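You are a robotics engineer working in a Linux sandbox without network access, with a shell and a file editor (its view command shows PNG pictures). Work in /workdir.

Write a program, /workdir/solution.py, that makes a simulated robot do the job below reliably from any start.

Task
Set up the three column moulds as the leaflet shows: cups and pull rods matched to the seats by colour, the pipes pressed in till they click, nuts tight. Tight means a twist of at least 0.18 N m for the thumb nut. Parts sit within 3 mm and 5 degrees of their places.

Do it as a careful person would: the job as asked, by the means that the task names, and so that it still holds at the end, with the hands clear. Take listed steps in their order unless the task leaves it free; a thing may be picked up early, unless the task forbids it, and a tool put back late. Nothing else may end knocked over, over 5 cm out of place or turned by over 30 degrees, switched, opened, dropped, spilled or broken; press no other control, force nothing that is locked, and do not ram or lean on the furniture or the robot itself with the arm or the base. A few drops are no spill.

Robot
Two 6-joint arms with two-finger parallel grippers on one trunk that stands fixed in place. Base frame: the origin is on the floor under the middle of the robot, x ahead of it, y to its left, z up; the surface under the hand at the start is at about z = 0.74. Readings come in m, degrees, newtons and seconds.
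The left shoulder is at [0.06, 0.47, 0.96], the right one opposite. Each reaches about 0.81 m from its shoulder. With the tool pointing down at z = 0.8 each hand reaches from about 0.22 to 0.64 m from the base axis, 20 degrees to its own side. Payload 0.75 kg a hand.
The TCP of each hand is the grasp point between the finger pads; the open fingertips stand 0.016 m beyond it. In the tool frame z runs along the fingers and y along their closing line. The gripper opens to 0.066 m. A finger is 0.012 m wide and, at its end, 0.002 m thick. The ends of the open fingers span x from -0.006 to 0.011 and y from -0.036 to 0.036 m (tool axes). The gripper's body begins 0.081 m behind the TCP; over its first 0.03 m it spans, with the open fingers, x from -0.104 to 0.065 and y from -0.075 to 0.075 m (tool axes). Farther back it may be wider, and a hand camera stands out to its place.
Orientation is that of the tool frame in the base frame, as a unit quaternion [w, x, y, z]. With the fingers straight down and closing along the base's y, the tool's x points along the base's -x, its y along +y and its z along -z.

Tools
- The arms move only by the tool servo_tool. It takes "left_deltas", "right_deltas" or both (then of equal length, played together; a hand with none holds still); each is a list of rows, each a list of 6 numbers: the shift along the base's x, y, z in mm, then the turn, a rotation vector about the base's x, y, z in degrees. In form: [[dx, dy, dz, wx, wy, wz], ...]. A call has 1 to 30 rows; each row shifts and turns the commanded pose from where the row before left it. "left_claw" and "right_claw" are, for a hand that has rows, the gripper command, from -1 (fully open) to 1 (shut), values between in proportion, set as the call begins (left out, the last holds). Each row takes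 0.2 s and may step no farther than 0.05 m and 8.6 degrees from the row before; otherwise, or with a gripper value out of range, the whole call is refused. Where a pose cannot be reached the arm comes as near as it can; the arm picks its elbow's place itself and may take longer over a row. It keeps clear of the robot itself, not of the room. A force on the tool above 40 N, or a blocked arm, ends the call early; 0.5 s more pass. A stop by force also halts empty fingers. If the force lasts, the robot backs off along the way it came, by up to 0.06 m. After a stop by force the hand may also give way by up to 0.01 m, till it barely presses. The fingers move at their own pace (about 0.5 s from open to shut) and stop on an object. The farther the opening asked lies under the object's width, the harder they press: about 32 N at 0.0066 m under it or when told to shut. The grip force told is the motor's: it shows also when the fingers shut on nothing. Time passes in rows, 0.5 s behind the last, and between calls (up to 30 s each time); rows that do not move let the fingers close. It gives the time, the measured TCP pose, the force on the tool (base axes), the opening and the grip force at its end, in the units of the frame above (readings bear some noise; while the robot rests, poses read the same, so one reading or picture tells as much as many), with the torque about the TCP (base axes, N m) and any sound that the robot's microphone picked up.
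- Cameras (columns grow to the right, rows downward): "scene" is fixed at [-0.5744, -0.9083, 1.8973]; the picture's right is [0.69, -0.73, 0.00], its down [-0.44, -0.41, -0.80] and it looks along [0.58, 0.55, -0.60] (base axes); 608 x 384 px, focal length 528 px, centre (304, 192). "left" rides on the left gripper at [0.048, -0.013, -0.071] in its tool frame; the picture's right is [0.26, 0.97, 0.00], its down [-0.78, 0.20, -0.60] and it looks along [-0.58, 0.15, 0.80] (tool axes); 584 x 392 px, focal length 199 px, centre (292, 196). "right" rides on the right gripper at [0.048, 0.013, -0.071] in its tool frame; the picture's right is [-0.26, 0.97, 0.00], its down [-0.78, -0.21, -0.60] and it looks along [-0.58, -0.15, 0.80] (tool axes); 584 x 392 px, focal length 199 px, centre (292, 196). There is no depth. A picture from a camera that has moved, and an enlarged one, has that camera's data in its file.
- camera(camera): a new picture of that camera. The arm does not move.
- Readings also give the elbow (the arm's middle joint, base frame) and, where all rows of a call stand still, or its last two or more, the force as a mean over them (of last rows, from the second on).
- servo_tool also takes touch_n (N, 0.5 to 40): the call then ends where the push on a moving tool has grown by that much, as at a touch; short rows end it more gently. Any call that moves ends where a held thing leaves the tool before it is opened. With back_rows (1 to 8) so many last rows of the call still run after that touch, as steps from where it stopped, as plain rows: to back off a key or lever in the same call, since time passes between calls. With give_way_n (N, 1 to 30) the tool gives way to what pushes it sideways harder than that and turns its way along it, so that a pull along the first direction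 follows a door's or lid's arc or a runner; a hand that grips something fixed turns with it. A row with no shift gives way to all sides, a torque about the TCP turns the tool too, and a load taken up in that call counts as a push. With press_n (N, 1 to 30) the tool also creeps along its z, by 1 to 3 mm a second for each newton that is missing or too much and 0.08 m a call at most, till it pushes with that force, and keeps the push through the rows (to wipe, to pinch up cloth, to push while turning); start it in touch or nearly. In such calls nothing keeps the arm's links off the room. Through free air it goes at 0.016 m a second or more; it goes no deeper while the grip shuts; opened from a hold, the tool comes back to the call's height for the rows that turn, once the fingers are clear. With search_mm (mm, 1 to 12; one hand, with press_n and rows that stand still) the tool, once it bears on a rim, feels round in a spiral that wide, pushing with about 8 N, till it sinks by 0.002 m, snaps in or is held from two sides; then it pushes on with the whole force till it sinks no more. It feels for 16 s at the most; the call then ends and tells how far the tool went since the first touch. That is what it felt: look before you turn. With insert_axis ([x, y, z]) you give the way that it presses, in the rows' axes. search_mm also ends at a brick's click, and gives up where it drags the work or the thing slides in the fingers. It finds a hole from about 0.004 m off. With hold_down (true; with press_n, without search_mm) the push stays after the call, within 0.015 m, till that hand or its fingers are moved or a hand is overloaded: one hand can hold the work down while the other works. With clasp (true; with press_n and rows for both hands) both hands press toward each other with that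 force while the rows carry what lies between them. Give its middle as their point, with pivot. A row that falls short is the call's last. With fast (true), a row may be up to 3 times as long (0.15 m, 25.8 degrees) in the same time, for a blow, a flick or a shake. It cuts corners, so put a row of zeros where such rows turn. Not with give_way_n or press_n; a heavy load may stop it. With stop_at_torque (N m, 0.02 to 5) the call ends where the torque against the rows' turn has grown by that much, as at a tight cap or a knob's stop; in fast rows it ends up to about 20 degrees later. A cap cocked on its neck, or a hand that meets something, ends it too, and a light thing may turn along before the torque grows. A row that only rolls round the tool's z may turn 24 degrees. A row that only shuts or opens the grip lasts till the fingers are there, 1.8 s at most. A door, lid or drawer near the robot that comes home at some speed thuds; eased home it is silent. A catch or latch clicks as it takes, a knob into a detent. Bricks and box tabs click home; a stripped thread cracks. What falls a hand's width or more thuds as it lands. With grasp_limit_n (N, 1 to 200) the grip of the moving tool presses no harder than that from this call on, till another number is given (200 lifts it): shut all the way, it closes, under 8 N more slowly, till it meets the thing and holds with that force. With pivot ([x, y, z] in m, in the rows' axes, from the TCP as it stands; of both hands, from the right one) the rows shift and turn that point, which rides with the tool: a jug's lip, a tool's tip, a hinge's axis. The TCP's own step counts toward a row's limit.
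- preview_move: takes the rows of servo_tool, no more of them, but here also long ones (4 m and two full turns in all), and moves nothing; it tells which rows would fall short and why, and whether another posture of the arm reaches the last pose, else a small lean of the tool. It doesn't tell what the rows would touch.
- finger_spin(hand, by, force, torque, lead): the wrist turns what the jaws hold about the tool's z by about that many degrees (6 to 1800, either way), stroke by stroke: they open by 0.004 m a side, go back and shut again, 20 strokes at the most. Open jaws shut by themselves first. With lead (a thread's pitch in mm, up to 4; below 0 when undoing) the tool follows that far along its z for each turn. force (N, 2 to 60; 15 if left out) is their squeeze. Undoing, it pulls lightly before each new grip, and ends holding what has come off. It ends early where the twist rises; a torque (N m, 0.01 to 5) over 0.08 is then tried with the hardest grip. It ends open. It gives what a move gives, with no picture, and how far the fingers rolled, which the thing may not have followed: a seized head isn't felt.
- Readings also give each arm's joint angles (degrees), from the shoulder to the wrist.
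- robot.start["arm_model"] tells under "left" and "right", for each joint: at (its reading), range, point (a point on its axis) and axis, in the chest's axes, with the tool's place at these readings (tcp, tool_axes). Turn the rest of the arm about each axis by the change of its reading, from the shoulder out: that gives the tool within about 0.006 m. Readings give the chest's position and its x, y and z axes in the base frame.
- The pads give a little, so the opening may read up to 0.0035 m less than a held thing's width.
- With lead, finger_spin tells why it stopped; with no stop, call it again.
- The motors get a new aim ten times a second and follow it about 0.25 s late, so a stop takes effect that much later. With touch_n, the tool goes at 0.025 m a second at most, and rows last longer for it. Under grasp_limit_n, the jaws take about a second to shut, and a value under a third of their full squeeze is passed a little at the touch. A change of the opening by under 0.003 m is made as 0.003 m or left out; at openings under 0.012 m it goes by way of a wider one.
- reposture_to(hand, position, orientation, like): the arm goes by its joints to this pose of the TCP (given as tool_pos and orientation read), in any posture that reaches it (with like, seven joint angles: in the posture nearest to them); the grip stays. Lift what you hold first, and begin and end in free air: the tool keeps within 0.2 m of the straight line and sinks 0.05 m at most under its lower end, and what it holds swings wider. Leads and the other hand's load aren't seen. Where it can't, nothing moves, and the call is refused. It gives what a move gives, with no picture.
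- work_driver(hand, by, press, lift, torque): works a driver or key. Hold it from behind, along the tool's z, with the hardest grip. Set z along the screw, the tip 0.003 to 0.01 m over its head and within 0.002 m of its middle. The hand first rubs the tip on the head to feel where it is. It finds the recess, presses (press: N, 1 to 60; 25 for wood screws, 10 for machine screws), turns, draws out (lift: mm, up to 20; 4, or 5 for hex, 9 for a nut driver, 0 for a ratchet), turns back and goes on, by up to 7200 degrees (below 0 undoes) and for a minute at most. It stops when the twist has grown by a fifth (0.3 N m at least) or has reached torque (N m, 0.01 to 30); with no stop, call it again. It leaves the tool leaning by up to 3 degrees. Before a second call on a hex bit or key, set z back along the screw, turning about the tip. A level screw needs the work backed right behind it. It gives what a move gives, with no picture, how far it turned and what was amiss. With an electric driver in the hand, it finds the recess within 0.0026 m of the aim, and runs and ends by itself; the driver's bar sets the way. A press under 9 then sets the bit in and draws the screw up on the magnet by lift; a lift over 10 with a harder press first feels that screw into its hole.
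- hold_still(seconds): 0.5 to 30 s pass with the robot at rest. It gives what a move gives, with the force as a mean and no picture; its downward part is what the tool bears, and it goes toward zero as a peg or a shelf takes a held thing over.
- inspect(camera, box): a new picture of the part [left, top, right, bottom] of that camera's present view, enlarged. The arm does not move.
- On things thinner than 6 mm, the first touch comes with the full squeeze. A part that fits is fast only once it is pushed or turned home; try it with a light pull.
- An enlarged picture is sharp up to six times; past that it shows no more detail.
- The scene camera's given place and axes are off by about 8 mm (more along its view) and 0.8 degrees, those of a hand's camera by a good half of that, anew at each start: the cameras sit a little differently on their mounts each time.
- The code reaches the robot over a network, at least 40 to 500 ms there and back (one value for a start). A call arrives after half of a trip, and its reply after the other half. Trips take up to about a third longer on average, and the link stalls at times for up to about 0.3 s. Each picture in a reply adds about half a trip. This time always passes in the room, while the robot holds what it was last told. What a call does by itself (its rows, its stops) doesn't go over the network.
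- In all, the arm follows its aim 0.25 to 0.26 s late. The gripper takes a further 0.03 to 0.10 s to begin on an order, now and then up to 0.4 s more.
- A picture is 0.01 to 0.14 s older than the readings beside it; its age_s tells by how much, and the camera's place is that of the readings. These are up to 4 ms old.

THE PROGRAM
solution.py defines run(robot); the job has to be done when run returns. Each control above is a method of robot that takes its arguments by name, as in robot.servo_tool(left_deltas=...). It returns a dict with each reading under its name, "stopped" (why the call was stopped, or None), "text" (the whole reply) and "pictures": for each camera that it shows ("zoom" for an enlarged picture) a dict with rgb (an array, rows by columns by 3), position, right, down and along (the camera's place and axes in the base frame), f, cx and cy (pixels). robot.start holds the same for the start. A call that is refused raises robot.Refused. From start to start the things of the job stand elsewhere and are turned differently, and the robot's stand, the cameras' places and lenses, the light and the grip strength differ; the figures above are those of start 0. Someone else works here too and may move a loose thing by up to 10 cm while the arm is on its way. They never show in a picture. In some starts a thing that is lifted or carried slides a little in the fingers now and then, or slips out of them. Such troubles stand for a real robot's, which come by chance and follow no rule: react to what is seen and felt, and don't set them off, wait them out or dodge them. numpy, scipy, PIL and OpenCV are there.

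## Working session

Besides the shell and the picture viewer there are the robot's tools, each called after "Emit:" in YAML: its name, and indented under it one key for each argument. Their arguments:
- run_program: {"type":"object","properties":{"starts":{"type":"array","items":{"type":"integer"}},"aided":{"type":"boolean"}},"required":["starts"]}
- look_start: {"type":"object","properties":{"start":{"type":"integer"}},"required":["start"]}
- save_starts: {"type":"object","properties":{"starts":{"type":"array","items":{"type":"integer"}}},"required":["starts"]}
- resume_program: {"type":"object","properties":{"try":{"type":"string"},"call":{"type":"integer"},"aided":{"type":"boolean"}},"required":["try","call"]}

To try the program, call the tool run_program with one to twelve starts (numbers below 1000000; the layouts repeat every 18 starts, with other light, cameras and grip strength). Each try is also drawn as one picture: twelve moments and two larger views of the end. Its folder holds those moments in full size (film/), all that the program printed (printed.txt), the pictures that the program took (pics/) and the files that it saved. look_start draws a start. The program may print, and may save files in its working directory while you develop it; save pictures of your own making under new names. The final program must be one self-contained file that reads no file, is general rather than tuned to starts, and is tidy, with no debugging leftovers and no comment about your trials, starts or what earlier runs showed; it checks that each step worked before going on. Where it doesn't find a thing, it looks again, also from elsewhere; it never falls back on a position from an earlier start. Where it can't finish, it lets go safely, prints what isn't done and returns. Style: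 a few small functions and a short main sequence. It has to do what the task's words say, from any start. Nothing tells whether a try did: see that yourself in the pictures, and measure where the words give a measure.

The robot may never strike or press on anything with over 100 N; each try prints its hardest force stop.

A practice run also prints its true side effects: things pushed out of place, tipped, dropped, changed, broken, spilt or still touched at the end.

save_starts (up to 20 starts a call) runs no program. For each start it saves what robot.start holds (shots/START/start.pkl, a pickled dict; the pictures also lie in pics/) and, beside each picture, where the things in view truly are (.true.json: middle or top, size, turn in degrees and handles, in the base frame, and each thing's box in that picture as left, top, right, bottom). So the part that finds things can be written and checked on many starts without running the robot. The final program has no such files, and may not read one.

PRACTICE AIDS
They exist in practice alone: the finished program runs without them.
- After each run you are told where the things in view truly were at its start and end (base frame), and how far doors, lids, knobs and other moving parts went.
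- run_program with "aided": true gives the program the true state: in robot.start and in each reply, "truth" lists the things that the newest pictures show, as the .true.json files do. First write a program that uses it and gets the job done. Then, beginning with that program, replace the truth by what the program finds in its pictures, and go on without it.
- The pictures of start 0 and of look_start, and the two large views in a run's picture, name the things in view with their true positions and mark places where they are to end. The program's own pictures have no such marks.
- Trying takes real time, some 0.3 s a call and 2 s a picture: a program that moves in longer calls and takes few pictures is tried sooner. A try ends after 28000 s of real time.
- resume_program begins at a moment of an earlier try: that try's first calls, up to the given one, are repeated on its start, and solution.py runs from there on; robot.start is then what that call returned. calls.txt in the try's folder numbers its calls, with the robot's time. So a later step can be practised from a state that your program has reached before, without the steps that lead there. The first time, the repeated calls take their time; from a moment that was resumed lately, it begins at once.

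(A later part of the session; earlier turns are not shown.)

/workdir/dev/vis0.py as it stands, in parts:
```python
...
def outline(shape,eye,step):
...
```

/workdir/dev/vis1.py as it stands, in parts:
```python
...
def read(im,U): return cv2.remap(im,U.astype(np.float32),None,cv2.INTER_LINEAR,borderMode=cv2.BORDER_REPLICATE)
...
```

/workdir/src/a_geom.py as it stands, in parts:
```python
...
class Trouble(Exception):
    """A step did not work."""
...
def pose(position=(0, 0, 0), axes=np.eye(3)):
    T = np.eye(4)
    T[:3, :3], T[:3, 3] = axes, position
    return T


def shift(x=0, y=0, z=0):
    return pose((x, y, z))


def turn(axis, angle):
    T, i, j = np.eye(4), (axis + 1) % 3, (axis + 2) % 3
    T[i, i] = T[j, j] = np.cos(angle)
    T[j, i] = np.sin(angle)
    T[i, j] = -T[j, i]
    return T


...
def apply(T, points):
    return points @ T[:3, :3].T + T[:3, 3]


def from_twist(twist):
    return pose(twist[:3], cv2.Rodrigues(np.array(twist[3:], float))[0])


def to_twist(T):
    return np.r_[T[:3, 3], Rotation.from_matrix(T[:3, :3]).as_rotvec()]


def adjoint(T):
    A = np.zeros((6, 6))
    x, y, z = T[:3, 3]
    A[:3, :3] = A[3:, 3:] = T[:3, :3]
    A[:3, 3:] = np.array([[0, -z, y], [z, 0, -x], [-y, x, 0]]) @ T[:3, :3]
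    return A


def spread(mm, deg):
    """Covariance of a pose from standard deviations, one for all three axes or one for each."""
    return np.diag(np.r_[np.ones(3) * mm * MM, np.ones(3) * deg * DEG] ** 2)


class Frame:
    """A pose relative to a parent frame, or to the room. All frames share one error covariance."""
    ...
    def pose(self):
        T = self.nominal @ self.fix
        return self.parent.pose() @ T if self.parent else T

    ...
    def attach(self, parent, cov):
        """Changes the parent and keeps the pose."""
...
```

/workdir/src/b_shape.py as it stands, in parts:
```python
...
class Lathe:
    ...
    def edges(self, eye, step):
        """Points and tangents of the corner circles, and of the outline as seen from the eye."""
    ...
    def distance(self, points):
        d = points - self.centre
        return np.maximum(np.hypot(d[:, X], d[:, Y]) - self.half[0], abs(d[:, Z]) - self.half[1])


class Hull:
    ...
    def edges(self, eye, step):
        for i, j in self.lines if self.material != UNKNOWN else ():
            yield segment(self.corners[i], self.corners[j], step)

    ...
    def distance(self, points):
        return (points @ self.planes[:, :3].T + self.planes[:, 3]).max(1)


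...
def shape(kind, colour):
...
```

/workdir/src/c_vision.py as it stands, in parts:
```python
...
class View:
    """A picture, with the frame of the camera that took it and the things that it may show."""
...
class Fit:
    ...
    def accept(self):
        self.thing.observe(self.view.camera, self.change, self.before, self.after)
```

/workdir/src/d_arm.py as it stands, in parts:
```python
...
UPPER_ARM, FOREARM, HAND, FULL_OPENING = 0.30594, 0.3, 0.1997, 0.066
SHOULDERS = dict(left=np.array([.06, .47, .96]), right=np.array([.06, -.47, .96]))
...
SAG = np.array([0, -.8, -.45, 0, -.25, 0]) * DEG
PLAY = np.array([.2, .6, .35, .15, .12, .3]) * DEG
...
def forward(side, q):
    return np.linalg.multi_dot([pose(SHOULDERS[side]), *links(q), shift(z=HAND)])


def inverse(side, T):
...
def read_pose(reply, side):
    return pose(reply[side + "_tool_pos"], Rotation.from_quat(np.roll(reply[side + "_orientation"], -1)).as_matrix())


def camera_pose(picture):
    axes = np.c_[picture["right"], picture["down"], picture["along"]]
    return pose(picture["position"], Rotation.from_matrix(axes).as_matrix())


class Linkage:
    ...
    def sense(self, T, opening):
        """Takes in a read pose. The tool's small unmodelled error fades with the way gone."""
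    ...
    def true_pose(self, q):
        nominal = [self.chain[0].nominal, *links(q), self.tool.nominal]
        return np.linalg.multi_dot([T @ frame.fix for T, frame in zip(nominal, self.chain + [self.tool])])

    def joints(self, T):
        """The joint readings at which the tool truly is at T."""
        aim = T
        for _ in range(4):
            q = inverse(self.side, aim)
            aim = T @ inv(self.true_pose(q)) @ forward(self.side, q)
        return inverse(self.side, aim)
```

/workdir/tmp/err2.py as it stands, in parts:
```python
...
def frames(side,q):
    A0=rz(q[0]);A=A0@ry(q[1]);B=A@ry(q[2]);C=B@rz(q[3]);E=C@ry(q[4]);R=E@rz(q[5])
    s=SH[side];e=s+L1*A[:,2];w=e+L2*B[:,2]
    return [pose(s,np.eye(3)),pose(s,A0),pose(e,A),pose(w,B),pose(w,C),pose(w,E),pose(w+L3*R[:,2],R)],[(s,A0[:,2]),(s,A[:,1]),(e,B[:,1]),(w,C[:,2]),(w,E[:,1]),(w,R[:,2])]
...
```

View /workdir/tmp/a.png

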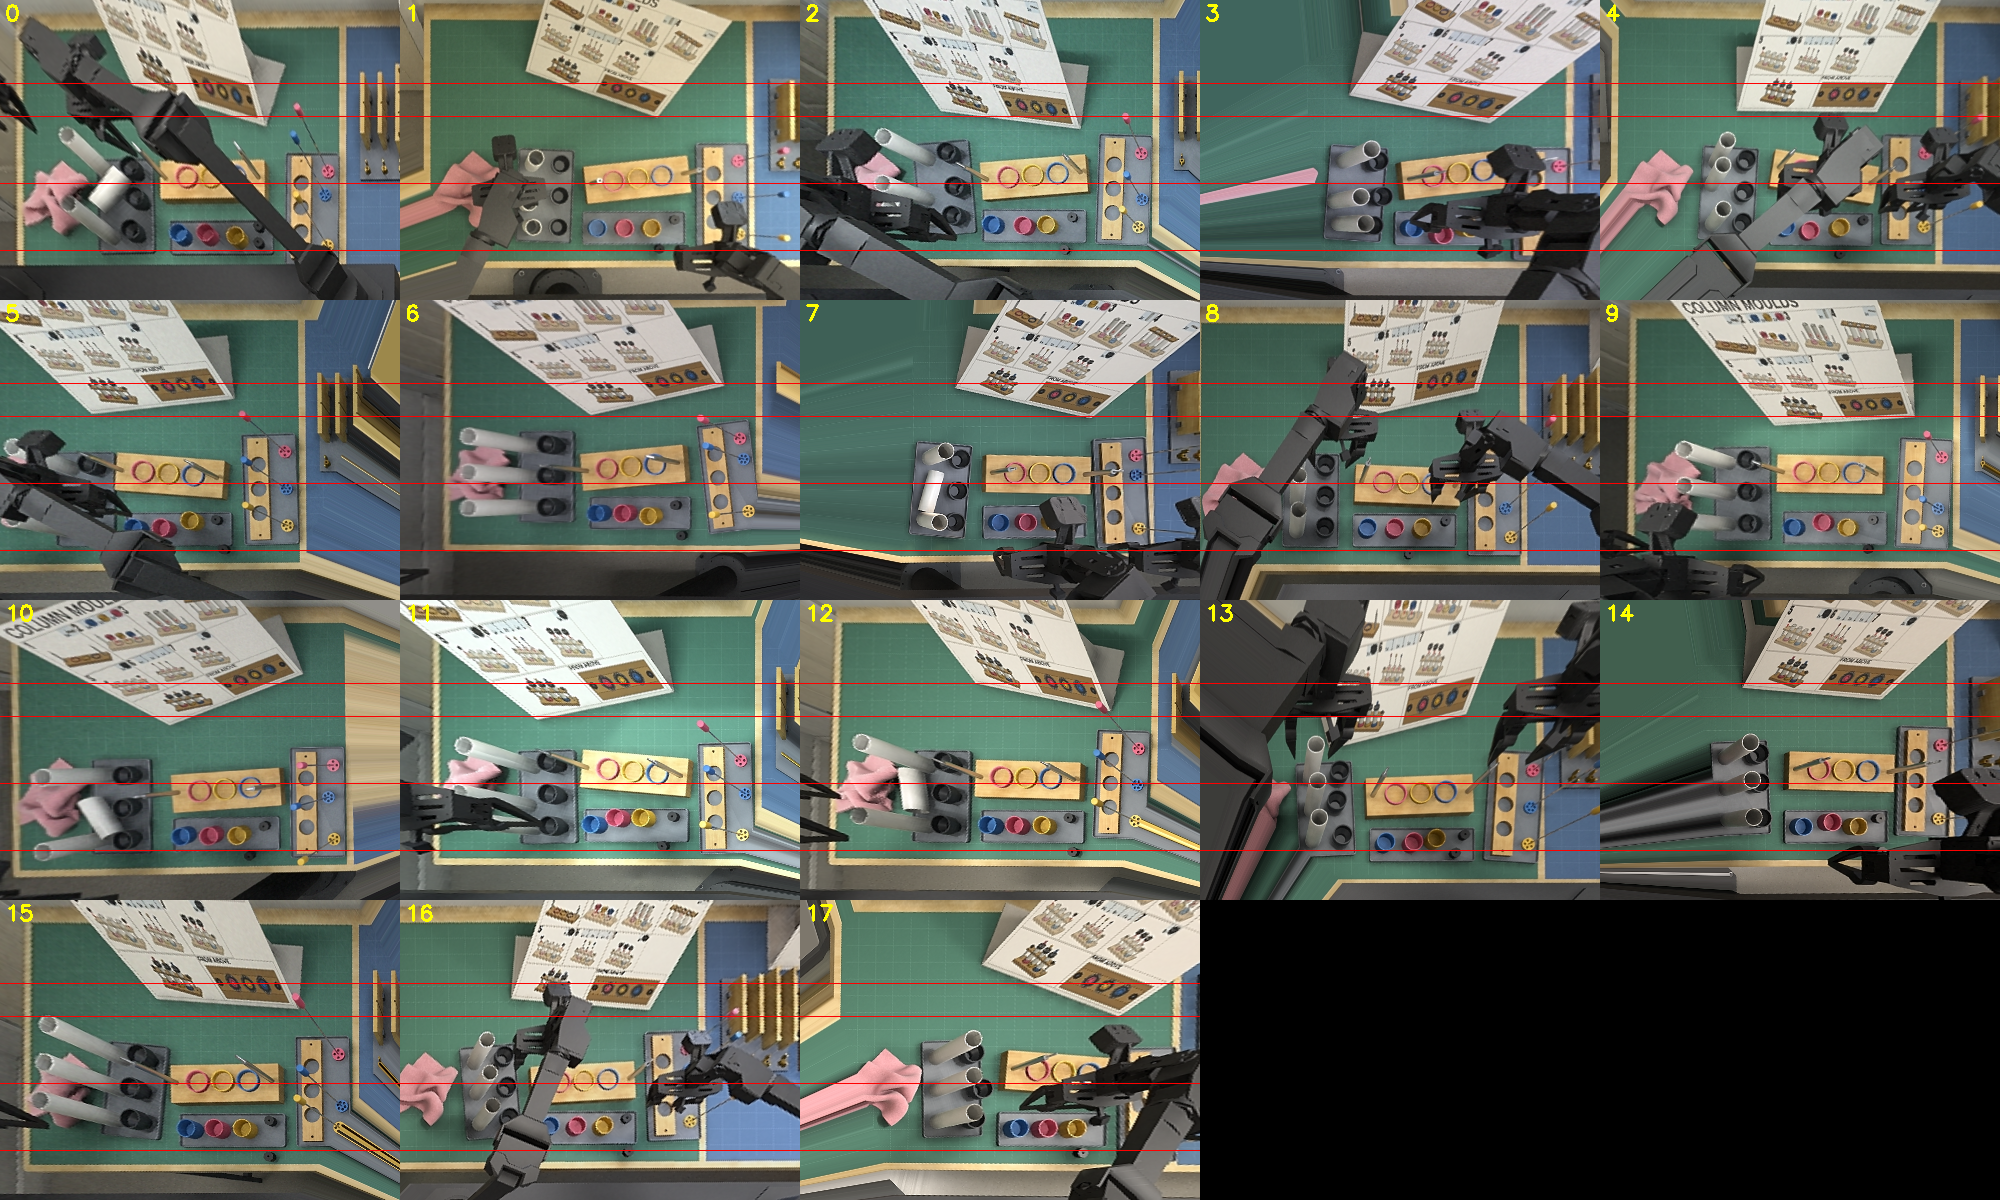

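```bash
cd /workdir; python3 - <<'E'
import pickle,numpy as np
S=pickle.load(open('shots/0/start.pkl','rb'))
for s in ('left','right'):
    m=S['arm_model'][s]
    print(m['at'],m['range'],m['slides'])
print([k for k in S])
E
```

```text
[40.75, 8.38, 0.0, 85.18, 0.05, 87.74, 40.55] [[-175.0, 175.0], [-104.0, 70.0], [0.0, 0.0], [2.0, 178.0], [-175.0, 175.0], [-105.0, 126.0], [-175.0, 175.0]] [False, False, False, False, False, False, False]
[55.0, 30.56, 0.0, 59.28, 0.09, 91.5, 54.55] [[-175.0, 175.0], [-104.0, 70.0], [0.0, 0.0], [2.0, 178.0], [-175.0, 175.0], [-105.0, 126.0], [-175.0, 175.0]] [False, False, False, False, False, False, False]
['stopped', 'text', 't', 'left_tool_pos', 'left_orientation', 'left_force', 'left_torque', 'left_opening', 'left_gripper_force', 'left_joint angles', 'left_elbow', 'right_tool_pos', 'right_orientation', 'right_force', 'right_torque', 'right_opening', 'right_gripper_force', 'right_joint angles', 'right_elbow', 'chest position', 'chest axes', 'pictures', 'arm_model']
```

```bash
cd /workdir/src; cat >> d_arm.py <<'E'
class Arm(Linkage):
    """Moves by joint angles, with each joint's command led by the friction it has to overcome."""

    def __init__(self, robot, side):
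        super().__init__(robot.start, side)
        self.robot, self.held, self.reply = robot, None, robot.start
        self.command = self.q + SAG
        self.lens = {key: robot.start["pictures"][side][key] for key in ("f", "cx", "cy")}

    def call(self, control, **arguments):
        self.reply = getattr(self.robot, control)(**arguments)
        self.sense(read_pose(self.reply, self.side), self.reply[self.side + "_opening"])

    def rows_to(self, command):
        start, self.command = self.command, command
        for n in range(1, 200):
            poses = [forward(self.side, q) for q in np.linspace(start, command, n + 1)]
            rows = np.array([np.r_[(B - A)[:3, 3] / MM, to_twist(B @ A.T)[3:] / DEG] for A, B in zip(poses, poses[1:])])
            if norm(rows[:, :3], axis=1).max() < 40 and norm(rows[:, 3:], axis=1).max() < 8:
                break
        return rows.tolist()

    def follow(self, path, opening=None, rest=0, touching=False, **options):
        """Goes through joint readings, a row or more for each. In touch, the lead is left standing."""
        rows, q, slack = [], self.q, np.clip(self.command - self.q - SAG, -PLAY, PLAY)
        for goal in path:
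            q, slack = goal, np.clip(slack + 5 * (goal - q), -PLAY, PLAY)
            rows += self.rows_to(q + SAG + slack)
        rows += [[0.0] * 6] * rest
        if opening is not None:
            options[self.side + "_claw"] = float(np.clip(1 - 2 * opening / FULL_OPENING, -1, 1))
        for i in range(0, len(rows), 30):
            self.call("servo_tool", **{self.side + "_deltas": rows[i:i + 30]}, **options)
            if self.reply["stopped"]:
                self.command = self.q + SAG
                raise Trouble(f"the {self.side} arm was stopped: {self.reply['stopped']}")
        if not touching:
            self.command = self.q + SAG + slack

    def line(self, start, end, step):
        """Joint readings along a straight line between two true poses of the tool."""
        twist = to_twist(inv(start) @ end)
        n = int(max(norm(twist[:3]) / step, norm(twist[3:]) / (6 * DEG))) + 1
        return [self.joints(start @ from_twist(twist * (k + 1) / n)) for k in range(n)]

    def slide(self, T, step=10 * MM, **options):
        self.follow(self.line(self.tool.pose(), T, step), **options)

    def settle(self, T, point=(0, 0, 0), across=.7 * MM, height=2 * MM):
        """Corrects the pose until this point of the tool is where it belongs."""
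        for _ in range(5):
            miss = apply(self.tool.pose(), np.array(point)) - apply(T, np.array(point))
            twisted = norm(to_twist(inv(T) @ self.tool.pose())[3:])
            if norm(miss[:2]) < across and abs(miss[Z]) < height and twisted < .8 * DEG:
                break
            self.follow([self.joints(T)], rest=1)

    def grip(self, opening):
        self.follow([], opening, rest=3, touching=True)

    def photograph(self, point=None, zoom=1):
        if zoom == 1:
            picture = self.robot.camera(camera=self.side)["pictures"][self.side]
        else:
            x, y, z = apply(inv(self.camera.pose()), point)
            middle = np.array([self.lens["cx"], self.lens["cy"]])
            half = middle / zoom
            centre = np.clip(middle + self.lens["f"] * np.array([x, y]) / z, half, 2 * middle - half)
            area = np.r_[centre - half, centre + half].round().astype(int).tolist()
            picture = self.robot.inspect(camera=self.side, box=area)["pictures"]["zoom"]
        self.sense(camera_pose(picture) @ inv(self.camera.nominal), self.opening)
        return picture


E
cat > e_plan.py <<'E'
# ---------------------------------------------------------------- parts and planning

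# For each kind: the width between the fingers and the height at which their pads take it.
GRIPS = dict(cup=(51.2, 18), pipe=(44, 108), brace=(58, 9), nut=(26.6, 15), rod=(15, 168), collar=(56, 27))
PAD = np.array([3, 0, 9]) * MM
LOWEST = np.array([-100, -80, 18, -150, 22, -170]) * DEG
HIGHEST = np.array([120, 78, 150, 150, 121, 170]) * DEG


class Part(Frame):
    def __init__(self, kind, colour):
        super().__init__(None, np.eye(4), spread(0, 0))
        self.kind, self.colour, self.solids = kind, colour, shape(kind, colour)
        self.name = f"{colour} {kind}" if colour in SEAT_X else kind
        self.known = self.done = False
        self.width, self.grip_height = np.array(GRIPS.get(kind, (0, 0))) * MM
        self.cloud = np.concatenate([points for solid in self.solids
                                     for points, _ in solid.edges(np.array([1., 0, 0]), 15 * MM)])
        self.height = self.cloud[:, Z].max()

    def middle(self):
        return apply(self.pose(), np.array([0, 0, self.height / 2]))

    def spins(self):
        """The turns about its axis that leave it the same to the fingers."""
        first, step = dict(brace=(0, 180), nut=(22.5, 45)).get(self.kind, (0, 15))
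        return np.arange(first, 360, step) * DEG

    def grips(self):
        """Poses of the tool on the part, with the lean of each."""
        leans = np.array([0, 12, 24, 36, 48, 60, 72, -12, -24, -36, -48, -60, -72]) * DEG
        offsets = np.array([0, -36, 36, -72, 72] if self.kind == "brace" else [0]) * MM
        return [(lean, shift(x, 0, self.grip_height) @ turn(Y, np.pi - lean) @ pose(-PAD))
                for lean in leans for x in offsets]


def hand_balls(opening):
    """The hand as balls (x, y, z, radius) in the tool frame."""
    d = np.linspace(0, 96, 13)
    xs = (-1.4 - .33 * d, 3.5 - .05 * d, np.minimum(8.3 + .21 * d + 14 * (d > 35), 32))
    ys = (opening / MM / 2 + .09 * d, opening / MM / 2 + 2.2 + .41 * d)
    fingers = [np.c_[x, side * y, 16 - d, 0 * d] for x in xs for y in ys for side in (-1, 1)]
    blocks = ((box((-20, 0, 20), np.linspace(-63, 63, 8), (-93, -118)), 13),
              (box(np.linspace(-92, 53, 9), (-15, 15), (-93, -122)), 13),
              (box([48], (-15, 0, 15), [-76]), 12), (box([0], [0], (-150, -175, -200)), 45))
    return np.concatenate(fingers + [np.c_[centres, np.full(len(centres), r)] for centres, r in blocks]) * MM


def strain(q):
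    """How awkward a posture is: stretched, near the wrist's singularity or twisted."""
    if (q < LOWEST).any() or (q > HIGHEST).any():
        return np.inf
    _, _, elbow, twist, bend, roll = q / DEG
    return (max(0, 40 - elbow) / 15) ** 2 + (max(0, 40 - bend) / 15) ** 2 + (twist / 60) ** 2 + (roll / 300) ** 2


class Room:
    """What the hands have to keep clear of."""

    def __init__(self, parts, without=None):
        self.solids = [(solid, inv(part.pose()), apply(part.pose(), solid.centre)) for part in parts
                       if part.known and part is not without for solid in part.solids]
        self.back = parts[0].middle()[X] + .15 if parts[0].known else .62

    def clearance(self, arm, T, q, balls):
        elbow = apply(pose(SHOULDERS[arm.side]) @ turn(Z, q[0]) @ turn(Y, q[1]), np.array([0, 0, UPPER_ARM]))
        points = np.r_[apply(T, balls[:, :3]), np.linspace(T[:3, 3] - HAND * T[:3, Z], elbow, 8)]
        radii = np.r_[balls[:, 3], np.full(8, .04)]
        behind = self.back + .25 * (points[:, Z] - TABLE) - points[:, X] + np.maximum(0, abs(points[:, Y]) - .25)
        gap = min(.04, (points[:, Z] - radii).min() - TRAY + 8 * MM, (behind - radii).min())
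        low, high = (points - radii[:, None]).min(0), (points + radii[:, None]).max(0)
        for solid, back, centre in self.solids:
            if norm(centre - np.clip(centre, low, high)) - solid.radius < gap:
                gap = min(gap, (solid.distance(apply(back, points)) - radii).min())
        return gap

    def best_spin(self, arm, place, spins, grip, opening, rise, limit=np.inf):
        """The cost and the spin of the best way to hold this grip at a place and up to `rise` above."""
        options, balls = [], hand_balls(opening)
        for spin in spins:
            poses = [shift(z=z) @ place @ turn(Z, spin) @ grip for z in (0, rise / 2, rise)]
            rough = inverse(arm.side, poses[0])
            if abs(poses[0][Z, Y]) < .15 and ((rough > LOWEST - .3) & (rough < HIGHEST + .2)).all():
                qs = [arm.joints(T, 1) for T in poses]
                options.append((max(map(strain, qs)), spin, poses, qs))
        best = (limit, None)
        for cost, spin, poses, qs in sorted(options, key=lambda option: option[0]):
            if cost < best[0]:
                gap = min(self.clearance(arm, T, q, balls) for T, q in zip(poses, qs))
                best = min(best, (cost + (max(0, 12 - gap / MM) / 4) ** 2 if gap > 0 else np.inf, spin),
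                           key=lambda option: option[0])
        return best

    def path(self, arm, goal, balls):
        """Joint readings that lead to the goal: up, across and down, no higher than need be."""
        def gap(q):
            return self.clearance(arm, arm.true_pose(q), q, balls)

        def lifted(q, z):
            T = forward(arm.side, q)
            T[Z, 3] = max(T[Z, 3], z)
            wrist = T[:3, 3] - HAND * T[:3, Z] - SHOULDERS[arm.side]
            T[:2, 3] -= wrist[:2] * max(0, 1 - np.sqrt(max(.01, .596 ** 2 - wrist[Z] ** 2)) / norm(wrist[:2]))
            return np.clip(inverse(arm.side, T), LOWEST, HIGHEST)

        options, needed = [], min(.025, gap(arm.q) - 3 * MM, gap(goal) - 3 * MM)
        top = max(forward(arm.side, q)[Z, 3] for q in (arm.q, goal))
        for z in [0, *(top + np.arange(0, .25, .03))]:
            path = [lifted(arm.q, z), lifted(goal, z), goal] if z else [goal]
            gaps = [gap(q) for a, b in zip([arm.q] + path, path)
                    for q in np.linspace(a, b, int(abs(b - a).max() / (4 * DEG)) + 2)]
            options.append((min(gaps) - needed, sum(g < .02 for g in gaps) * .0, path))
            if options[-1][0] >= 0:
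                break
        return max(options, key=lambda option: option[0])[2]


E
python3 - <<'E'
s=open('d_arm.py').read()
s=s.replace('''    def joints(self, T):
        """The joint readings at which the tool truly is at T."""
        aim = T
        for _ in range(4):''','''    def joints(self, T, rounds=3):
        """The joint readings at which the tool truly is at T."""
        aim = T
        for _ in range(rounds):''')
open('d_arm.py','w').write(s)
E
```

```text
(no output)
```

```bash
cd /workdir/src; cat > f_job.py <<'E'
# ---------------------------------------------------------------- handling

def about(z, cov):
    """A covariance given about the point at height z of a part, in the part's own frame."""
    A = adjoint(shift(z=z))
    return A @ cov @ A.T


def note(*words):
    pass


class Bench:
    """The two arms and the parts, and the ways to see and to handle them."""

    def __init__(self, robot):
        self.arms = [Arm(robot, side) for side in SHOULDERS]
        self.base, self.brace = Part("base", "wood"), Part("brace", "wood")
        self.cups, self.rods = ([Part(kind, colour) for colour in SEAT_X] for kind in ("cup", "rod"))
        self.pipes, self.collars, self.nuts = ([Part(kind, colour) for _ in range(n)] for kind, colour, n in
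                                               (("pipe", "white", 3), ("collar", "black", 3), ("nut", "black", 2)))
        self.parts = [self.base, self.brace, *self.pipes, *self.cups, *self.collars, *self.rods, *self.nuts]
        self.free_places, self.away = [], set(self.arms)

    def look(self, arm, first=(), point=None, zoom=1, picture=None):
        """Takes a picture and fits the known parts to it. Gives the fit of each."""
        view = View(picture or arm.photograph(point, zoom), arm.camera, self.parts + [arm.fingers])
        eye = arm.camera.pose()[:3, 3]
        others = sorted((part for part in self.parts if part.known), key=lambda part: norm(part.middle() - eye))
        fits = {}
        for thing in ([] if arm.held else [arm.fingers]) + [self.base, *first] + others[:7]:
            if thing.known and thing not in fits:
                fits[thing] = Fit(view, thing)
                if fits[thing].quality > .35:
                    fits[thing].accept()
        return fits

    def travel(self, arm, T, opening=None):
        """Moves a hand through free air, after parking the other one."""
        for other in self.away - {arm}:
            home = shift(.27, SHOULDERS[other.side][Y] * .85, 1.08) @ turn(Y, np.pi)
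            other.follow(self.way(other, home))
        self.away = {arm}
        arm.follow(self.way(arm, T), opening)

    def way(self, arm, T):
        balls = hand_balls(FULL_OPENING)
        if arm.held:
            cloud = apply(inv(arm.tool.pose()) @ arm.held.pose(), arm.held.cloud)
            balls = np.r_[balls, np.c_[cloud, np.zeros(len(cloud))]]
        return Room(self.parts, arm.held).path(arm, arm.joints(T), balls)

    def choose(self, part, source, target, entry, fussy):
        """The cheapest arm, grip and spin that take a part from one pose to another."""
        room, best = Room(self.parts, part), (40, None)
        for lean, grip in part.grips():
            cost = fussy * (lean / (30 * DEG)) ** 2 + abs(grip[X, 3]) * 20 * (part.kind == "brace")
            cost += 3 * (part.kind == "rod" and lean > 25 * DEG)
            for arm in self.arms:
                if cost < best[0]:
                    there, spin = room.best_spin(arm, target, part.spins(), grip, part.width + 6 * MM, entry + .02, best[0] - cost)
                    if spin is not None:
                        here, spin = room.best_spin(arm, source, part.spins(), grip, self.gape(part), .04, best[0] - cost - there)
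                        if spin is not None:
                            best = (cost + here + there, (arm, turn(Z, spin) @ grip))
        return best

    @staticmethod
    def gape(part):
        return min(FULL_OPENING, part.width + 14 * MM)

    def pick(self, arm, part, grip):
        def aim(rise):
            return shift(z=rise) @ part.pose() @ grip

        rise = apply(part.pose(), part.cloud)[:, Z].max() - apply(aim(0), PAD)[Z] + .017
        self.travel(arm, aim(rise + .02), self.gape(part))
        self.look(arm, [part])
        arm.slide(aim(rise))
        self.look(arm, [part])
        arm.settle(aim(rise), PAD, 1.2 * MM, 5 * MM)
        arm.slide(aim(2 * MM), 6 * MM)
        arm.settle(aim(0), PAD, 1 * MM, 1.2 * MM)
        note("grasp", part.name, to_twist(inv(aim(0)) @ arm.tool.pose()) / UNITS)
        arm.grip(0)
        if abs(arm.opening - part.width + MM) > 4 * MM:
            raise Trouble(f"the fingers did not close on the {part.name}")
        arm.held = part
        part.attach(arm.tool, about(part.grip_height, spread(1.5, np.array([2, 2, 1]))))
        arm.slide(shift(z=.035) @ arm.tool.pose())
        self.look(arm, [part])
        note("in hand", part.name, to_twist(grip @ inv(arm.tool.pose()) @ part.pose()) / UNITS)

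    def hold_over(self, arm, place, rise):
        """Picks the spin to bring the held part to `place()`. Gives the tool's aim at any height over it."""
        part = arm.held

        def grip():
            return inv(part.pose()) @ arm.tool.pose()

        spins = part.spins() - part.spins()[0]
        spin = Room(self.parts, part).best_spin(arm, place(), spins, grip(), part.width + 6 * MM, rise)[1]
        if spin is None:
            raise Trouble(f"the {part.name} cannot be brought to its place in this grip")
        return lambda z: place() @ shift(z=z) @ turn(Z, spin) @ grip()

    def release(self, arm, parent, cov):
        part, arm.held = arm.held, None
        part.attach(parent, cov)
        arm.command = arm.command
        arm.grip(min(FULL_OPENING, part.width + 8 * MM))
        rise = apply(part.pose(), part.cloud)[:, Z].max() - apply(arm.tool.pose(), PAD)[Z] + .03
        arm.slide(shift(z=rise) @ arm.tool.pose())

    def set_down(self, arm, place):
        aim = self.hold_over(arm, lambda: place, .03)
        self.travel(arm, aim(.025))
        self.look(arm, [arm.held])
        arm.slide(aim(.008), 6 * MM)
        arm.settle(aim(.006), PAD, 2 * MM, 3 * MM)
        arm.slide(aim(-.003), 3 * MM, rest=1)
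        part = arm.held
        self.release(arm, None, spread(2, 1))
        self.look(arm, [part])

    def fetch(self, part, target, entry):
        """Takes a part in a grip in which it can be put in, by way of a free place if need be."""
        cost, plan = self.choose(part, part.pose(), target, entry, 1)
        note("direct", part.name, cost)
        if cost > 8:
            place = min(self.free_places, key=lambda T: abs(T[Y, 3]))
            first, leg = self.choose(part, part.pose(), place, 0, .2)
            second = self.choose(part, place, target, entry, 1)[0]
            note("relay", first, second)
            if first + second + 5 < cost:
                self.pick(leg[0], part, leg[1])
                self.set_down(leg[0], place)
                cost, plan = self.choose(part, part.pose(), target, entry, 1)
        if not plan:
            raise Trouble(f"no arm can bring the {part.name} to its place")
        self.pick(plan[0], part, plan[1])
        return plan[0]

    def line_up(self, arm, place, entry, guides):
        """Brings the held part to just over the place where it starts to go in."""
        part, aim = arm.held, self.hold_over(arm, place, entry + .02)
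        self.travel(arm, aim(entry + .025))
        self.look(arm, [part, *guides])
        arm.slide(aim(entry + .01), 6 * MM)
        self.look(arm, [part, *guides], part.pose()[:3, 3], 2)
        foot = (inv(arm.tool.pose()) @ part.pose())[:3, 3]
        arm.slide(aim(entry + .005), 3 * MM)
        arm.settle(aim(entry + .004), foot, .5 * MM, 2.5 * MM)
        note("lined up", part.name, to_twist(inv(place()) @ part.pose()) / UNITS)
        return aim


UNITS = np.r_[[MM] * 3, [DEG] * 3]
E
cat > y_dev.py <<'E'


# ---- development only
import pickle, time, os, sys
np.set_printoptions(suppress=True, linewidth=200, precision=1)
LOG = None
def note(*words):
    global LOG
    LOG = LOG or open('log.txt', 'w')
    print(*[round(float(w), 2) if isinstance(w, float) else w for w in words], file=LOG, flush=True)
class Spy:
    def __init__(s, robot):
        s.r, s.start, s.Refused, s.n, s.truth = robot, robot.start, robot.Refused, 0, robot.start.get('truth')
        s.f = open('calls.pkl', 'wb'); s.bench = None; s.t = 0
    def __getattr__(s, name):
        def call(**k):
            r = getattr(s.r, name)(**k); s.n += 1; s.truth = r.get('truth', s.truth); s.t = r.get('t', s.t)
            side = k.get('hand') or ('left' if 'left_deltas' in k else 'right')
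            arm = s.bench and s.bench.arms[side == 'right']
            pickle.dump(dict(n=s.n, name=name, k=k, r={a: b for a, b in r.items() if a not in ('pictures', 'text')}, cmd=arm and arm.command, side=side), s.f); s.f.flush()
            if name not in ('camera', 'inspect'):
                extra = {a: b for a, b in r.items() if b and not a.startswith(('left_', 'right_', 'chest')) and a not in ('t', 'text', 'pictures', 'truth') and 'joints allow' not in a}
                opts = {a: (len(b) if a.endswith('deltas') else round(b, 2) if isinstance(b, float) else b) for a, b in k.items()}
                note('   #%d t%.0f' % (s.n, r['t']), name if name != 'servo_tool' else '', opts, np.array(r[side + '_tool_pos']) * 1000, 'F', r[side + '_force'], 'o', r[side + '_opening'], extra or '')
            return r
        return call
def true_pose(t):
    return pose(t['centre']) @ turn(Z, t['yaw'] * DEG) @ turn(X, np.pi / 2 * (t['tilt'] > 80)) @ shift(z=-t['size'][2] / 2)
def truth_of(part):
    L = [t for t in SPY.truth or [] if part.kind in t['name'].split()[-1] and (part.colour not in SEAT_X or part.colour in t['name'])]
    return min(L, key=lambda t: norm(t['centre'] - part.middle())) if L else None
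def tell(*parts):
    for p in parts:
        t = truth_of(p)
        note('  ', p.name, 'est', p.middle() * 1000, 'tilt %.1f' % np.degrees(np.arccos(min(1, p.pose()[Z, Z]))), *(('true', np.array(t['centre']) * 1000, t['yaw'], t['tilt']) if t else ()))
def seed(bench, things):
    for t in things:
        k = t['name'].split()[-1]
        p = [p for p in bench.parts if p.kind == k and not p.known and (p.colour not in SEAT_X or p.colour in t['name'])][0]
        cov = spread(.3, .1) if k == 'base' else spread(3, 8) if 5 < t['tilt'] < 80 else spread(1.5, np.array([.3, .3, 1.]))
        p.put(None, true_pose(t), cov); p.known = True
    bench.free_places = [pose(c.pose()[:3, 3]) for c in bench.cups]
_look = Bench.look
def look(self, arm, *a, **k):
    fits = _look(self, arm, *a, **k)
    F = list(fits.values()); im = np.ascontiguousarray(F[0].view.rgb.astype(np.uint8)[..., ::-1]) if F else None
    note('   look #%d' % SPY.n, arm.side, ' '.join('%s:%.2f/%d(%.1f)' % (f.thing.kind[:3], f.quality, f.count, norm(f.change[:3]) / MM) for f in F if f.quality))
    for f in F:
        for u in f.outline.pixels if f.quality else []: cv2.circle(im, tuple(int(x * 16) for x in u), 8, (255, 0, 255) if f.quality > .35 else (0, 255, 255), -1, cv2.LINE_AA, 4)
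    if F: cv2.putText(im, '%d' % SPY.n, (5, 385), 0, .6, (0, 255, 255), 2); cv2.imwrite('v%04d.jpg' % SPY.n, im)
    return fits
Bench.look = look
def save(bench, tag):
    keep = [(a.robot, a.reply) for a in bench.arms]
    for a in bench.arms: a.robot = a.reply = None
    state = ([(Frame.frames.index(f.parent) if f.parent else -1, f.nominal, f.fix, getattr(f, 'known', 0), getattr(f, 'done', 0)) for f in Frame.frames], Frame.cov,
             [(a.command, a.q, a.held and bench.parts.index(a.held), a in bench.away) for a in bench.arms], bench.free_places)
    pickle.dump(state, open(f'state_{tag}.pkl', 'wb'))
    for a, k in zip(bench.arms, keep): a.robot, a.reply = k
    note('== saved', tag, 'at call', SPY.n, 'cpu %.0f' % time.process_time())
def load(bench, path):
    fs, Frame.cov, arms, bench.free_places = pickle.load(open(path, 'rb'))
    for f, (p, n, x, known, done) in zip(Frame.frames, fs): f.parent, f.nominal, f.fix, f.known, f.done = Frame.frames[p] if p >= 0 else None, n, x, known, done
    bench.away = set()
    for a, (c, q, h, away) in zip(bench.arms, arms):
        a.command, a.q, a.held = c, q, h and bench.parts[h]
        if away: bench.away.add(a)
E
cat > z_exp.py <<'E'
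def run(robot):
    global SPY
    import json
    SPY = robot = Spy(robot); st = os.getcwd().split('start')[1]
    b = SPY.bench = Bench(robot)
    seed(b, json.load(open(f'/workdir/shots/{int(st) % 18}/pics/000_scene.true.json'))['things'])
    for arm in b.arms: b.look(arm, picture=robot.start['pictures'][arm.side])
    for cup in b.cups:
        place = lambda: b.base.pose() @ shift(SEAT_X[cup.colour] * MM, ROW_Y * MM, BOARD_TOP * MM)
        arm = b.fetch(cup, place(), .008); tell(cup)
        aim = b.line_up(arm, place, .008, []); tell(cup)
        arm.slide(aim(-.004), 3 * MM, rest=1, touching=True)
        note('seated', to_twist(inv(place()) @ cup.pose()) / UNITS); tell(cup, b.base)
        b.release(arm, b.base, spread(1, .5)); b.look(arm, [cup]); note('seen', to_twist(inv(place()) @ cup.pose()) / UNITS); tell(cup, b.base)
    save(b, 'cups')
    todo = sorted(b.pipes, key=lambda p: (p.pose()[Z, Z] < .5, p.middle()[X]))
    for cup, pipe in zip(b.cups[::-1], todo):
        place = lambda: cup.pose() @ shift(z=CUP_FLOOR * MM)
        arm = b.fetch(pipe, place(), .022); tell(pipe)
        aim = b.line_up(arm, place, .022, [cup]); tell(pipe)
        arm.slide(aim(-.002), 3 * MM, rest=1, touching=True)
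        note('lowered', to_twist(inv(place()) @ pipe.pose()) / UNITS); tell(pipe, cup, b.base)
        for force in (10, 20, 30):
            arm.call('servo_tool', **{arm.side + '_deltas': [[0] * 6] * 10}, press_n=force, insert_axis=[0, 0, -1])
            note('pressed', to_twist(inv(place()) @ pipe.pose()) / UNITS); tell(pipe, cup, b.base)
            if 'click' in arm.reply['text']: break
        arm.command = arm.q + SAG
        b.release(arm, cup, spread(2, 1)); b.look(arm, [pipe]); note('seen', to_twist(inv(place()) @ pipe.pose()) / UNITS); tell(pipe, b.base)
    save(b, 'pipes')
E
cd ..; cat > build <<'E'
#!/bin/bash
# ./build [files]: concatenates the sources into solution.py
cd /workdir/src; { echo 'import os; os.environ["OMP_NUM_THREADS"]=os.environ["OPENBLAS_NUM_THREADS"]="1"'; cat [a-x]_*.py "$@"; } > ../solution.py; python3 -m py_compile ../solution.py
E
chmod +x build; ./build y_dev.py z_exp.py
cat > tmp/mock.py <<'E'
# plans only: prints the chosen arm/lean for each layout
import sys,json,pickle,time,os
os.chdir('/workdir/tmp');exec(open('/workdir/solution.py').read())
class R:
    Refused=Exception
def plan(b,part,target,entry,fussy=1,src=None):
    t=time.time();c,p=b.choose(part,part.pose() if src is None else src,target,entry,fussy)
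    if not p: return '--'
    return '%s%+.0f(%.1f)'%(p[0].side[0],np.degrees(np.arctan2(-p[1][Z,X],-p[1][Z,Z])),c)
for st in map(int,sys.argv[1:]):
    Frame.frames,Frame.cov=[],np.zeros((0,0));t0=time.time()
    r=R();r.start=pickle.load(open(f'/workdir/shots/{st}/start.pkl','rb'));b=Bench(r)
    seed(b,json.load(open(f'/workdir/shots/{st%18}/pics/000_scene.true.json'))['things']);B=b.base.pose();out=[]
    relay=min(b.free_places,key=lambda T:abs(T[Y,3]))
    def do(part,T,entry):
        s=plan(b,part,T,entry)
        if s=='--' or float(s.split('(')[1][:-1])>8: s+='['+plan(b,part,relay,0,.2)+' '+plan(b,part,T,entry,1,relay)+']'
        out.append(s);part.put(None,T,spread(0,0))
    at=lambda x,z:B@shift(x*MM,ROW_Y*MM,z*MM);xs=list(SEAT_X.values())
    for c,x in zip(b.cups,xs): do(c,at(x,23),.008)
    out.append('|')
    for p,x in zip(sorted(b.pipes,key=lambda p:(p.pose()[Z,Z]<.5,p.middle()[X])),xs[::-1]): do(p,at(x,25),.022)
    out.append('|');do(b.brace,at(0,105),.04);out.append('|')
    for p,x in zip(b.nuts,POST_X): do(p,at(x,115),.012)
    out.append('|')
    for p,x in zip(b.rods,xs): do(p,at(x,25),.12)
    out.append('|')
    for p,x in zip(sorted(b.collars,key=lambda p:p.middle()[X]),xs[::-1]): do(p,at(x,135),.068)
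    print(st,' '.join(out),'%.0fs'%(time.time()-t0))
E
python3 tmp/mock.py 0 1 4 5 6 8 12
```

```text
0 l-12(6.7) r-12(6.3) r+0(5.7) | l-48(3.4) l+36(1.9) l-24(1.9) | r+0(3.0) | l+36(4.9) r+0(1.0) | r-48(3.7) r-36(1.8) r+24(0.7) | r-36(3.2) l-48(5.4) l+24(1.5) 5s
1 r-12(6.5) r+0(5.3) r+0(5.1) | r-48(4.6) l+48(4.7) l+36(2.0) | r+12(1.8) | r+36(4.0) r+0(1.0) | r-36(2.1) r+24(1.0) r+24(0.7) | r+24(1.9) r+60(9.7)[l+12(0.0) r-12(1.5)] l-36(3.9) 6sTraceback (most recent call last):
  File "/workdir/tmp/mock.py", line 13, in <module>
    seed(b,json.load(open(f'/workdir/shots/{st%18}/pics/000_scene.true.json'))['things']);B=b.base.pose();out=[]
    ~~~~^^^^^^^^^^^^^^^^^^^^^^^^^^^^^^^^^^^^^^^^^^^^^^^^^^^^^^^^^^^^^^^^^^^^^^^^^^^^^^^^^
  File "<string>", line 881, in seed
IndexError: list index out of range
```

```bash
cd /workdir; python3 - <<'E'
import json,collections
for s in range(18):
    T=json.load(open(f'shots/{s}/pics/000_scene.true.json'))['things']
    c=collections.Counter(t['name'] for t in T)
    if len(T)!=16 or s==4: print(s,len(T),[(t['name'],t['centre'],t['size']) for t in T if 'cup' in t['name'] or 'rod' in t['name']])
E
```

```text
4 16 [('pink base cup', [0.359, -0.017, 0.756], [0.051, 0.051, 0.024]), ('pink pull rod', [0.599, -0.368, 0.833], [0.036, 0.036, 0.178]), ('yellow base cup', [0.369, -0.106, 0.756], [0.051, 0.051, 0.024]), ('yellow pull rod', [0.379, -0.367, 0.833], [0.036, 0.036, 0.178]), ('blue base cup', [0.369, 0.054, 0.756], [0.051, 0.051, 0.024]), ('cup tray', [0.369, -0.06, 0.745], [0.31, 0.1, 0.011])]
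```

Emit:
run_program:
  starts: [15,13]
  aided: true

```text
start 15: the program ran to its end; ended at 300 s after 182 calls; force stops 0; side effects: column pipe2 is still touched; picture: runs/009_start15/film.png
truly, at the start (base frame, m): column mould base middle [0.501, -0.102, 0.803], turned -89.0 degrees; pink base cup middle [0.369, -0.076, 0.756], turned 90.0 degrees; pink pull rod middle [0.596, -0.423, 0.833], turned 91.0 degrees; pouring collar middle [0.392, 0.148, 0.761], turned 84.0 degrees; yellow base cup middle [0.369, -0.156, 0.756], turned 90.0 degrees; yellow pull rod middle [0.376, -0.426, 0.833], turned 91.0 degrees; pouring collar middle [0.482, 0.149, 0.761], turned 4.0 degrees; blue base cup middle [0.369, 0.004, 0.756], turned 90.0 degrees; blue pull rod middle [0.441, -0.432, 0.833], turned 136.0 degrees; pouring collar middle [0.576, 0.13, 0.761], turned 84.0 degrees; wooden brace middle [0.485, -0.346, 0.749], turned -179.0 degrees; mould pipe middle [0.4, 0.23, 0.804], turned 84.0 degrees; mould pipe middle [0.492, 0.221, 0.804], turned 84.0 degrees; mould pipe middle [0.584, 0.212, 0.804], turned 84.0 degrees; thumb nut middle [0.289, -0.223, 0.749], turned -163.0 degrees; thumb nut middle [0.393, -0.228, 0.753], turned 90.0 degrees
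truly, at the end (base frame, m): column mould base middle [0.505, -0.083, 0.803], turned -81.0 degrees; pink base cup middle [0.496, -0.012, 0.776], turned -103.0 degrees; pink pull rod middle [0.596, -0.423, 0.833], turned 91.0 degrees; pouring collar middle [0.392, 0.148, 0.761], turned 84.0 degrees; yellow base cup middle [0.509, -0.082, 0.776], turned -156.0 degrees; yellow pull rod middle [0.376, -0.426, 0.833], turned 91.0 degrees; blue base cup middle [0.52, -0.154, 0.776], turned 79.0 degrees; blue pull rod middle [0.441, -0.432, 0.833], turned 136.0 degrees; pouring collar middle [0.576, 0.13, 0.761], turned 84.0 degrees; wooden brace middle [0.485, -0.346, 0.749], turned -179.0 degrees; mould pipe middle [0.51, -0.166, 0.837], turned 53.0 degrees; mould pipe middle [0.509, -0.082, 0.829], turned 135.0 degrees; mould pipe middle [0.495, -0.014, 0.83], turned 113.0 degrees; thumb nut middle [0.289, -0.223, 0.749], turned -163.0 degrees; thumb nut middle [0.393, -0.228, 0.753], turned 90.0 degrees; cup tray middle [0.369, -0.11, 0.745], turned -90.0 degrees

start 13: the program crashed; ended at 203 s after 114 calls; force stops 1, the hardest at 44 N; side effects: column pipe0 is still touched; column cup2 is still touched; picture: runs/009_start13/film.png
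truly, at the start (base frame, m): column mould base middle [0.457, -0.046, 0.803], turned -88.0 degrees; pink base cup middle [0.319, -0.026, 0.756], turned 90.0 degrees; pink pull rod middle [0.539, -0.388, 0.833], turned 86.0 degrees; pouring collar middle [0.335, 0.181, 0.761], turned 92.0 degrees; yellow base cup middle [0.329, -0.091, 0.756], turned -88.0 degrees; yellow pull rod middle [0.32, -0.373, 0.833], turned 86.0 degrees; pouring collar middle [0.435, 0.197, 0.761], turned 166.0 degrees; blue base cup middle [0.319, 0.054, 0.756], turned 90.0 degrees; blue pull rod middle [0.429, -0.381, 0.833], turned 86.0 degrees; pouring collar middle [0.519, 0.189, 0.761], turned 92.0 degrees; wooden brace middle [0.435, -0.303, 0.749], turned 176.0 degrees; mould pipe middle [0.332, 0.263, 0.804], turned 92.0 degrees; mould pipe middle [0.424, 0.267, 0.804], turned 92.0 degrees; mould pipe middle [0.516, 0.27, 0.804], turned 92.0 degrees; thumb nut middle [0.29, -0.151, 0.753], turned 176.0 degrees; thumb nut middle [0.343, -0.178, 0.753], turned 90.0 degrees
truly, at the end (base frame, m): column mould base middle [0.448, -0.034, 0.803], turned -89.0 degrees; pink base cup middle [0.45, 0.038, 0.776], turned -15.0 degrees; pink pull rod middle [0.539, -0.388, 0.833], turned 86.0 degrees; pouring collar middle [0.335, 0.181, 0.761], turned 92.0 degrees; yellow base cup middle [0.451, -0.034, 0.776], turned 16.0 degrees; yellow pull rod middle [0.32, -0.373, 0.833], turned 86.0 degrees; pouring collar middle [0.435, 0.197, 0.761], turned 166.0 degrees; blue base cup middle [0.434, 0.264, 0.881], turned -179.0 degrees; blue pull rod middle [0.429, -0.381, 0.833], turned 86.0 degrees; pouring collar middle [0.519, 0.189, 0.761], turned 92.0 degrees; wooden brace middle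 [0.435, -0.303, 0.749], turned 176.0 degrees; mould pipe middle [0.42, 0.279, 0.93], turned 124.0 degrees; mould pipe middle [0.427, 0.267, 0.805], turned 93.0 degrees; mould pipe middle [0.516, 0.27, 0.804], turned 92.0 degrees; thumb nut middle [0.29, -0.151, 0.753], turned 176.0 degrees; thumb nut middle [0.343, -0.178, 0.753], turned 90.0 degrees
Traceback (most recent call last):
  File "solution.py", line 928, in run
    arm = b.fetch(pipe, place(), .022); tell(pipe)
  File "solution.py", line 825, in fetch
    self.pick(plan[0], part, plan[1])
    ~~~~~~~~~^^^^^^^^^^^^^^^^^^^^^^^^
  File "solution.py", line 765, in pick
    arm.settle(aim(rise), PAD, 1.2 * MM, 5 * MM)
    ~~~~~~~~~~^^^^^^^^^^^^^^^^^^^^^^^^^^^^^^^^^^
  File "solution.py", line 549, in settle
    self.follow([self.joints(T)], rest=1)
    ~~~~~~~~~~~^^^^^^^^^^^^^^^^^^^^^^^^^^
  File "solution.py", line 529, in follow
    raise Trouble(f"the {self.side} arm was stopped: {self.reply['stopped']}")
<run_path>.Trouble: the left arm was stopped: stopped in row 2 (left hand): the force on the tool passed its limit at 44 N (the readings are from after the stop); the commanded pose is now the measured one
```

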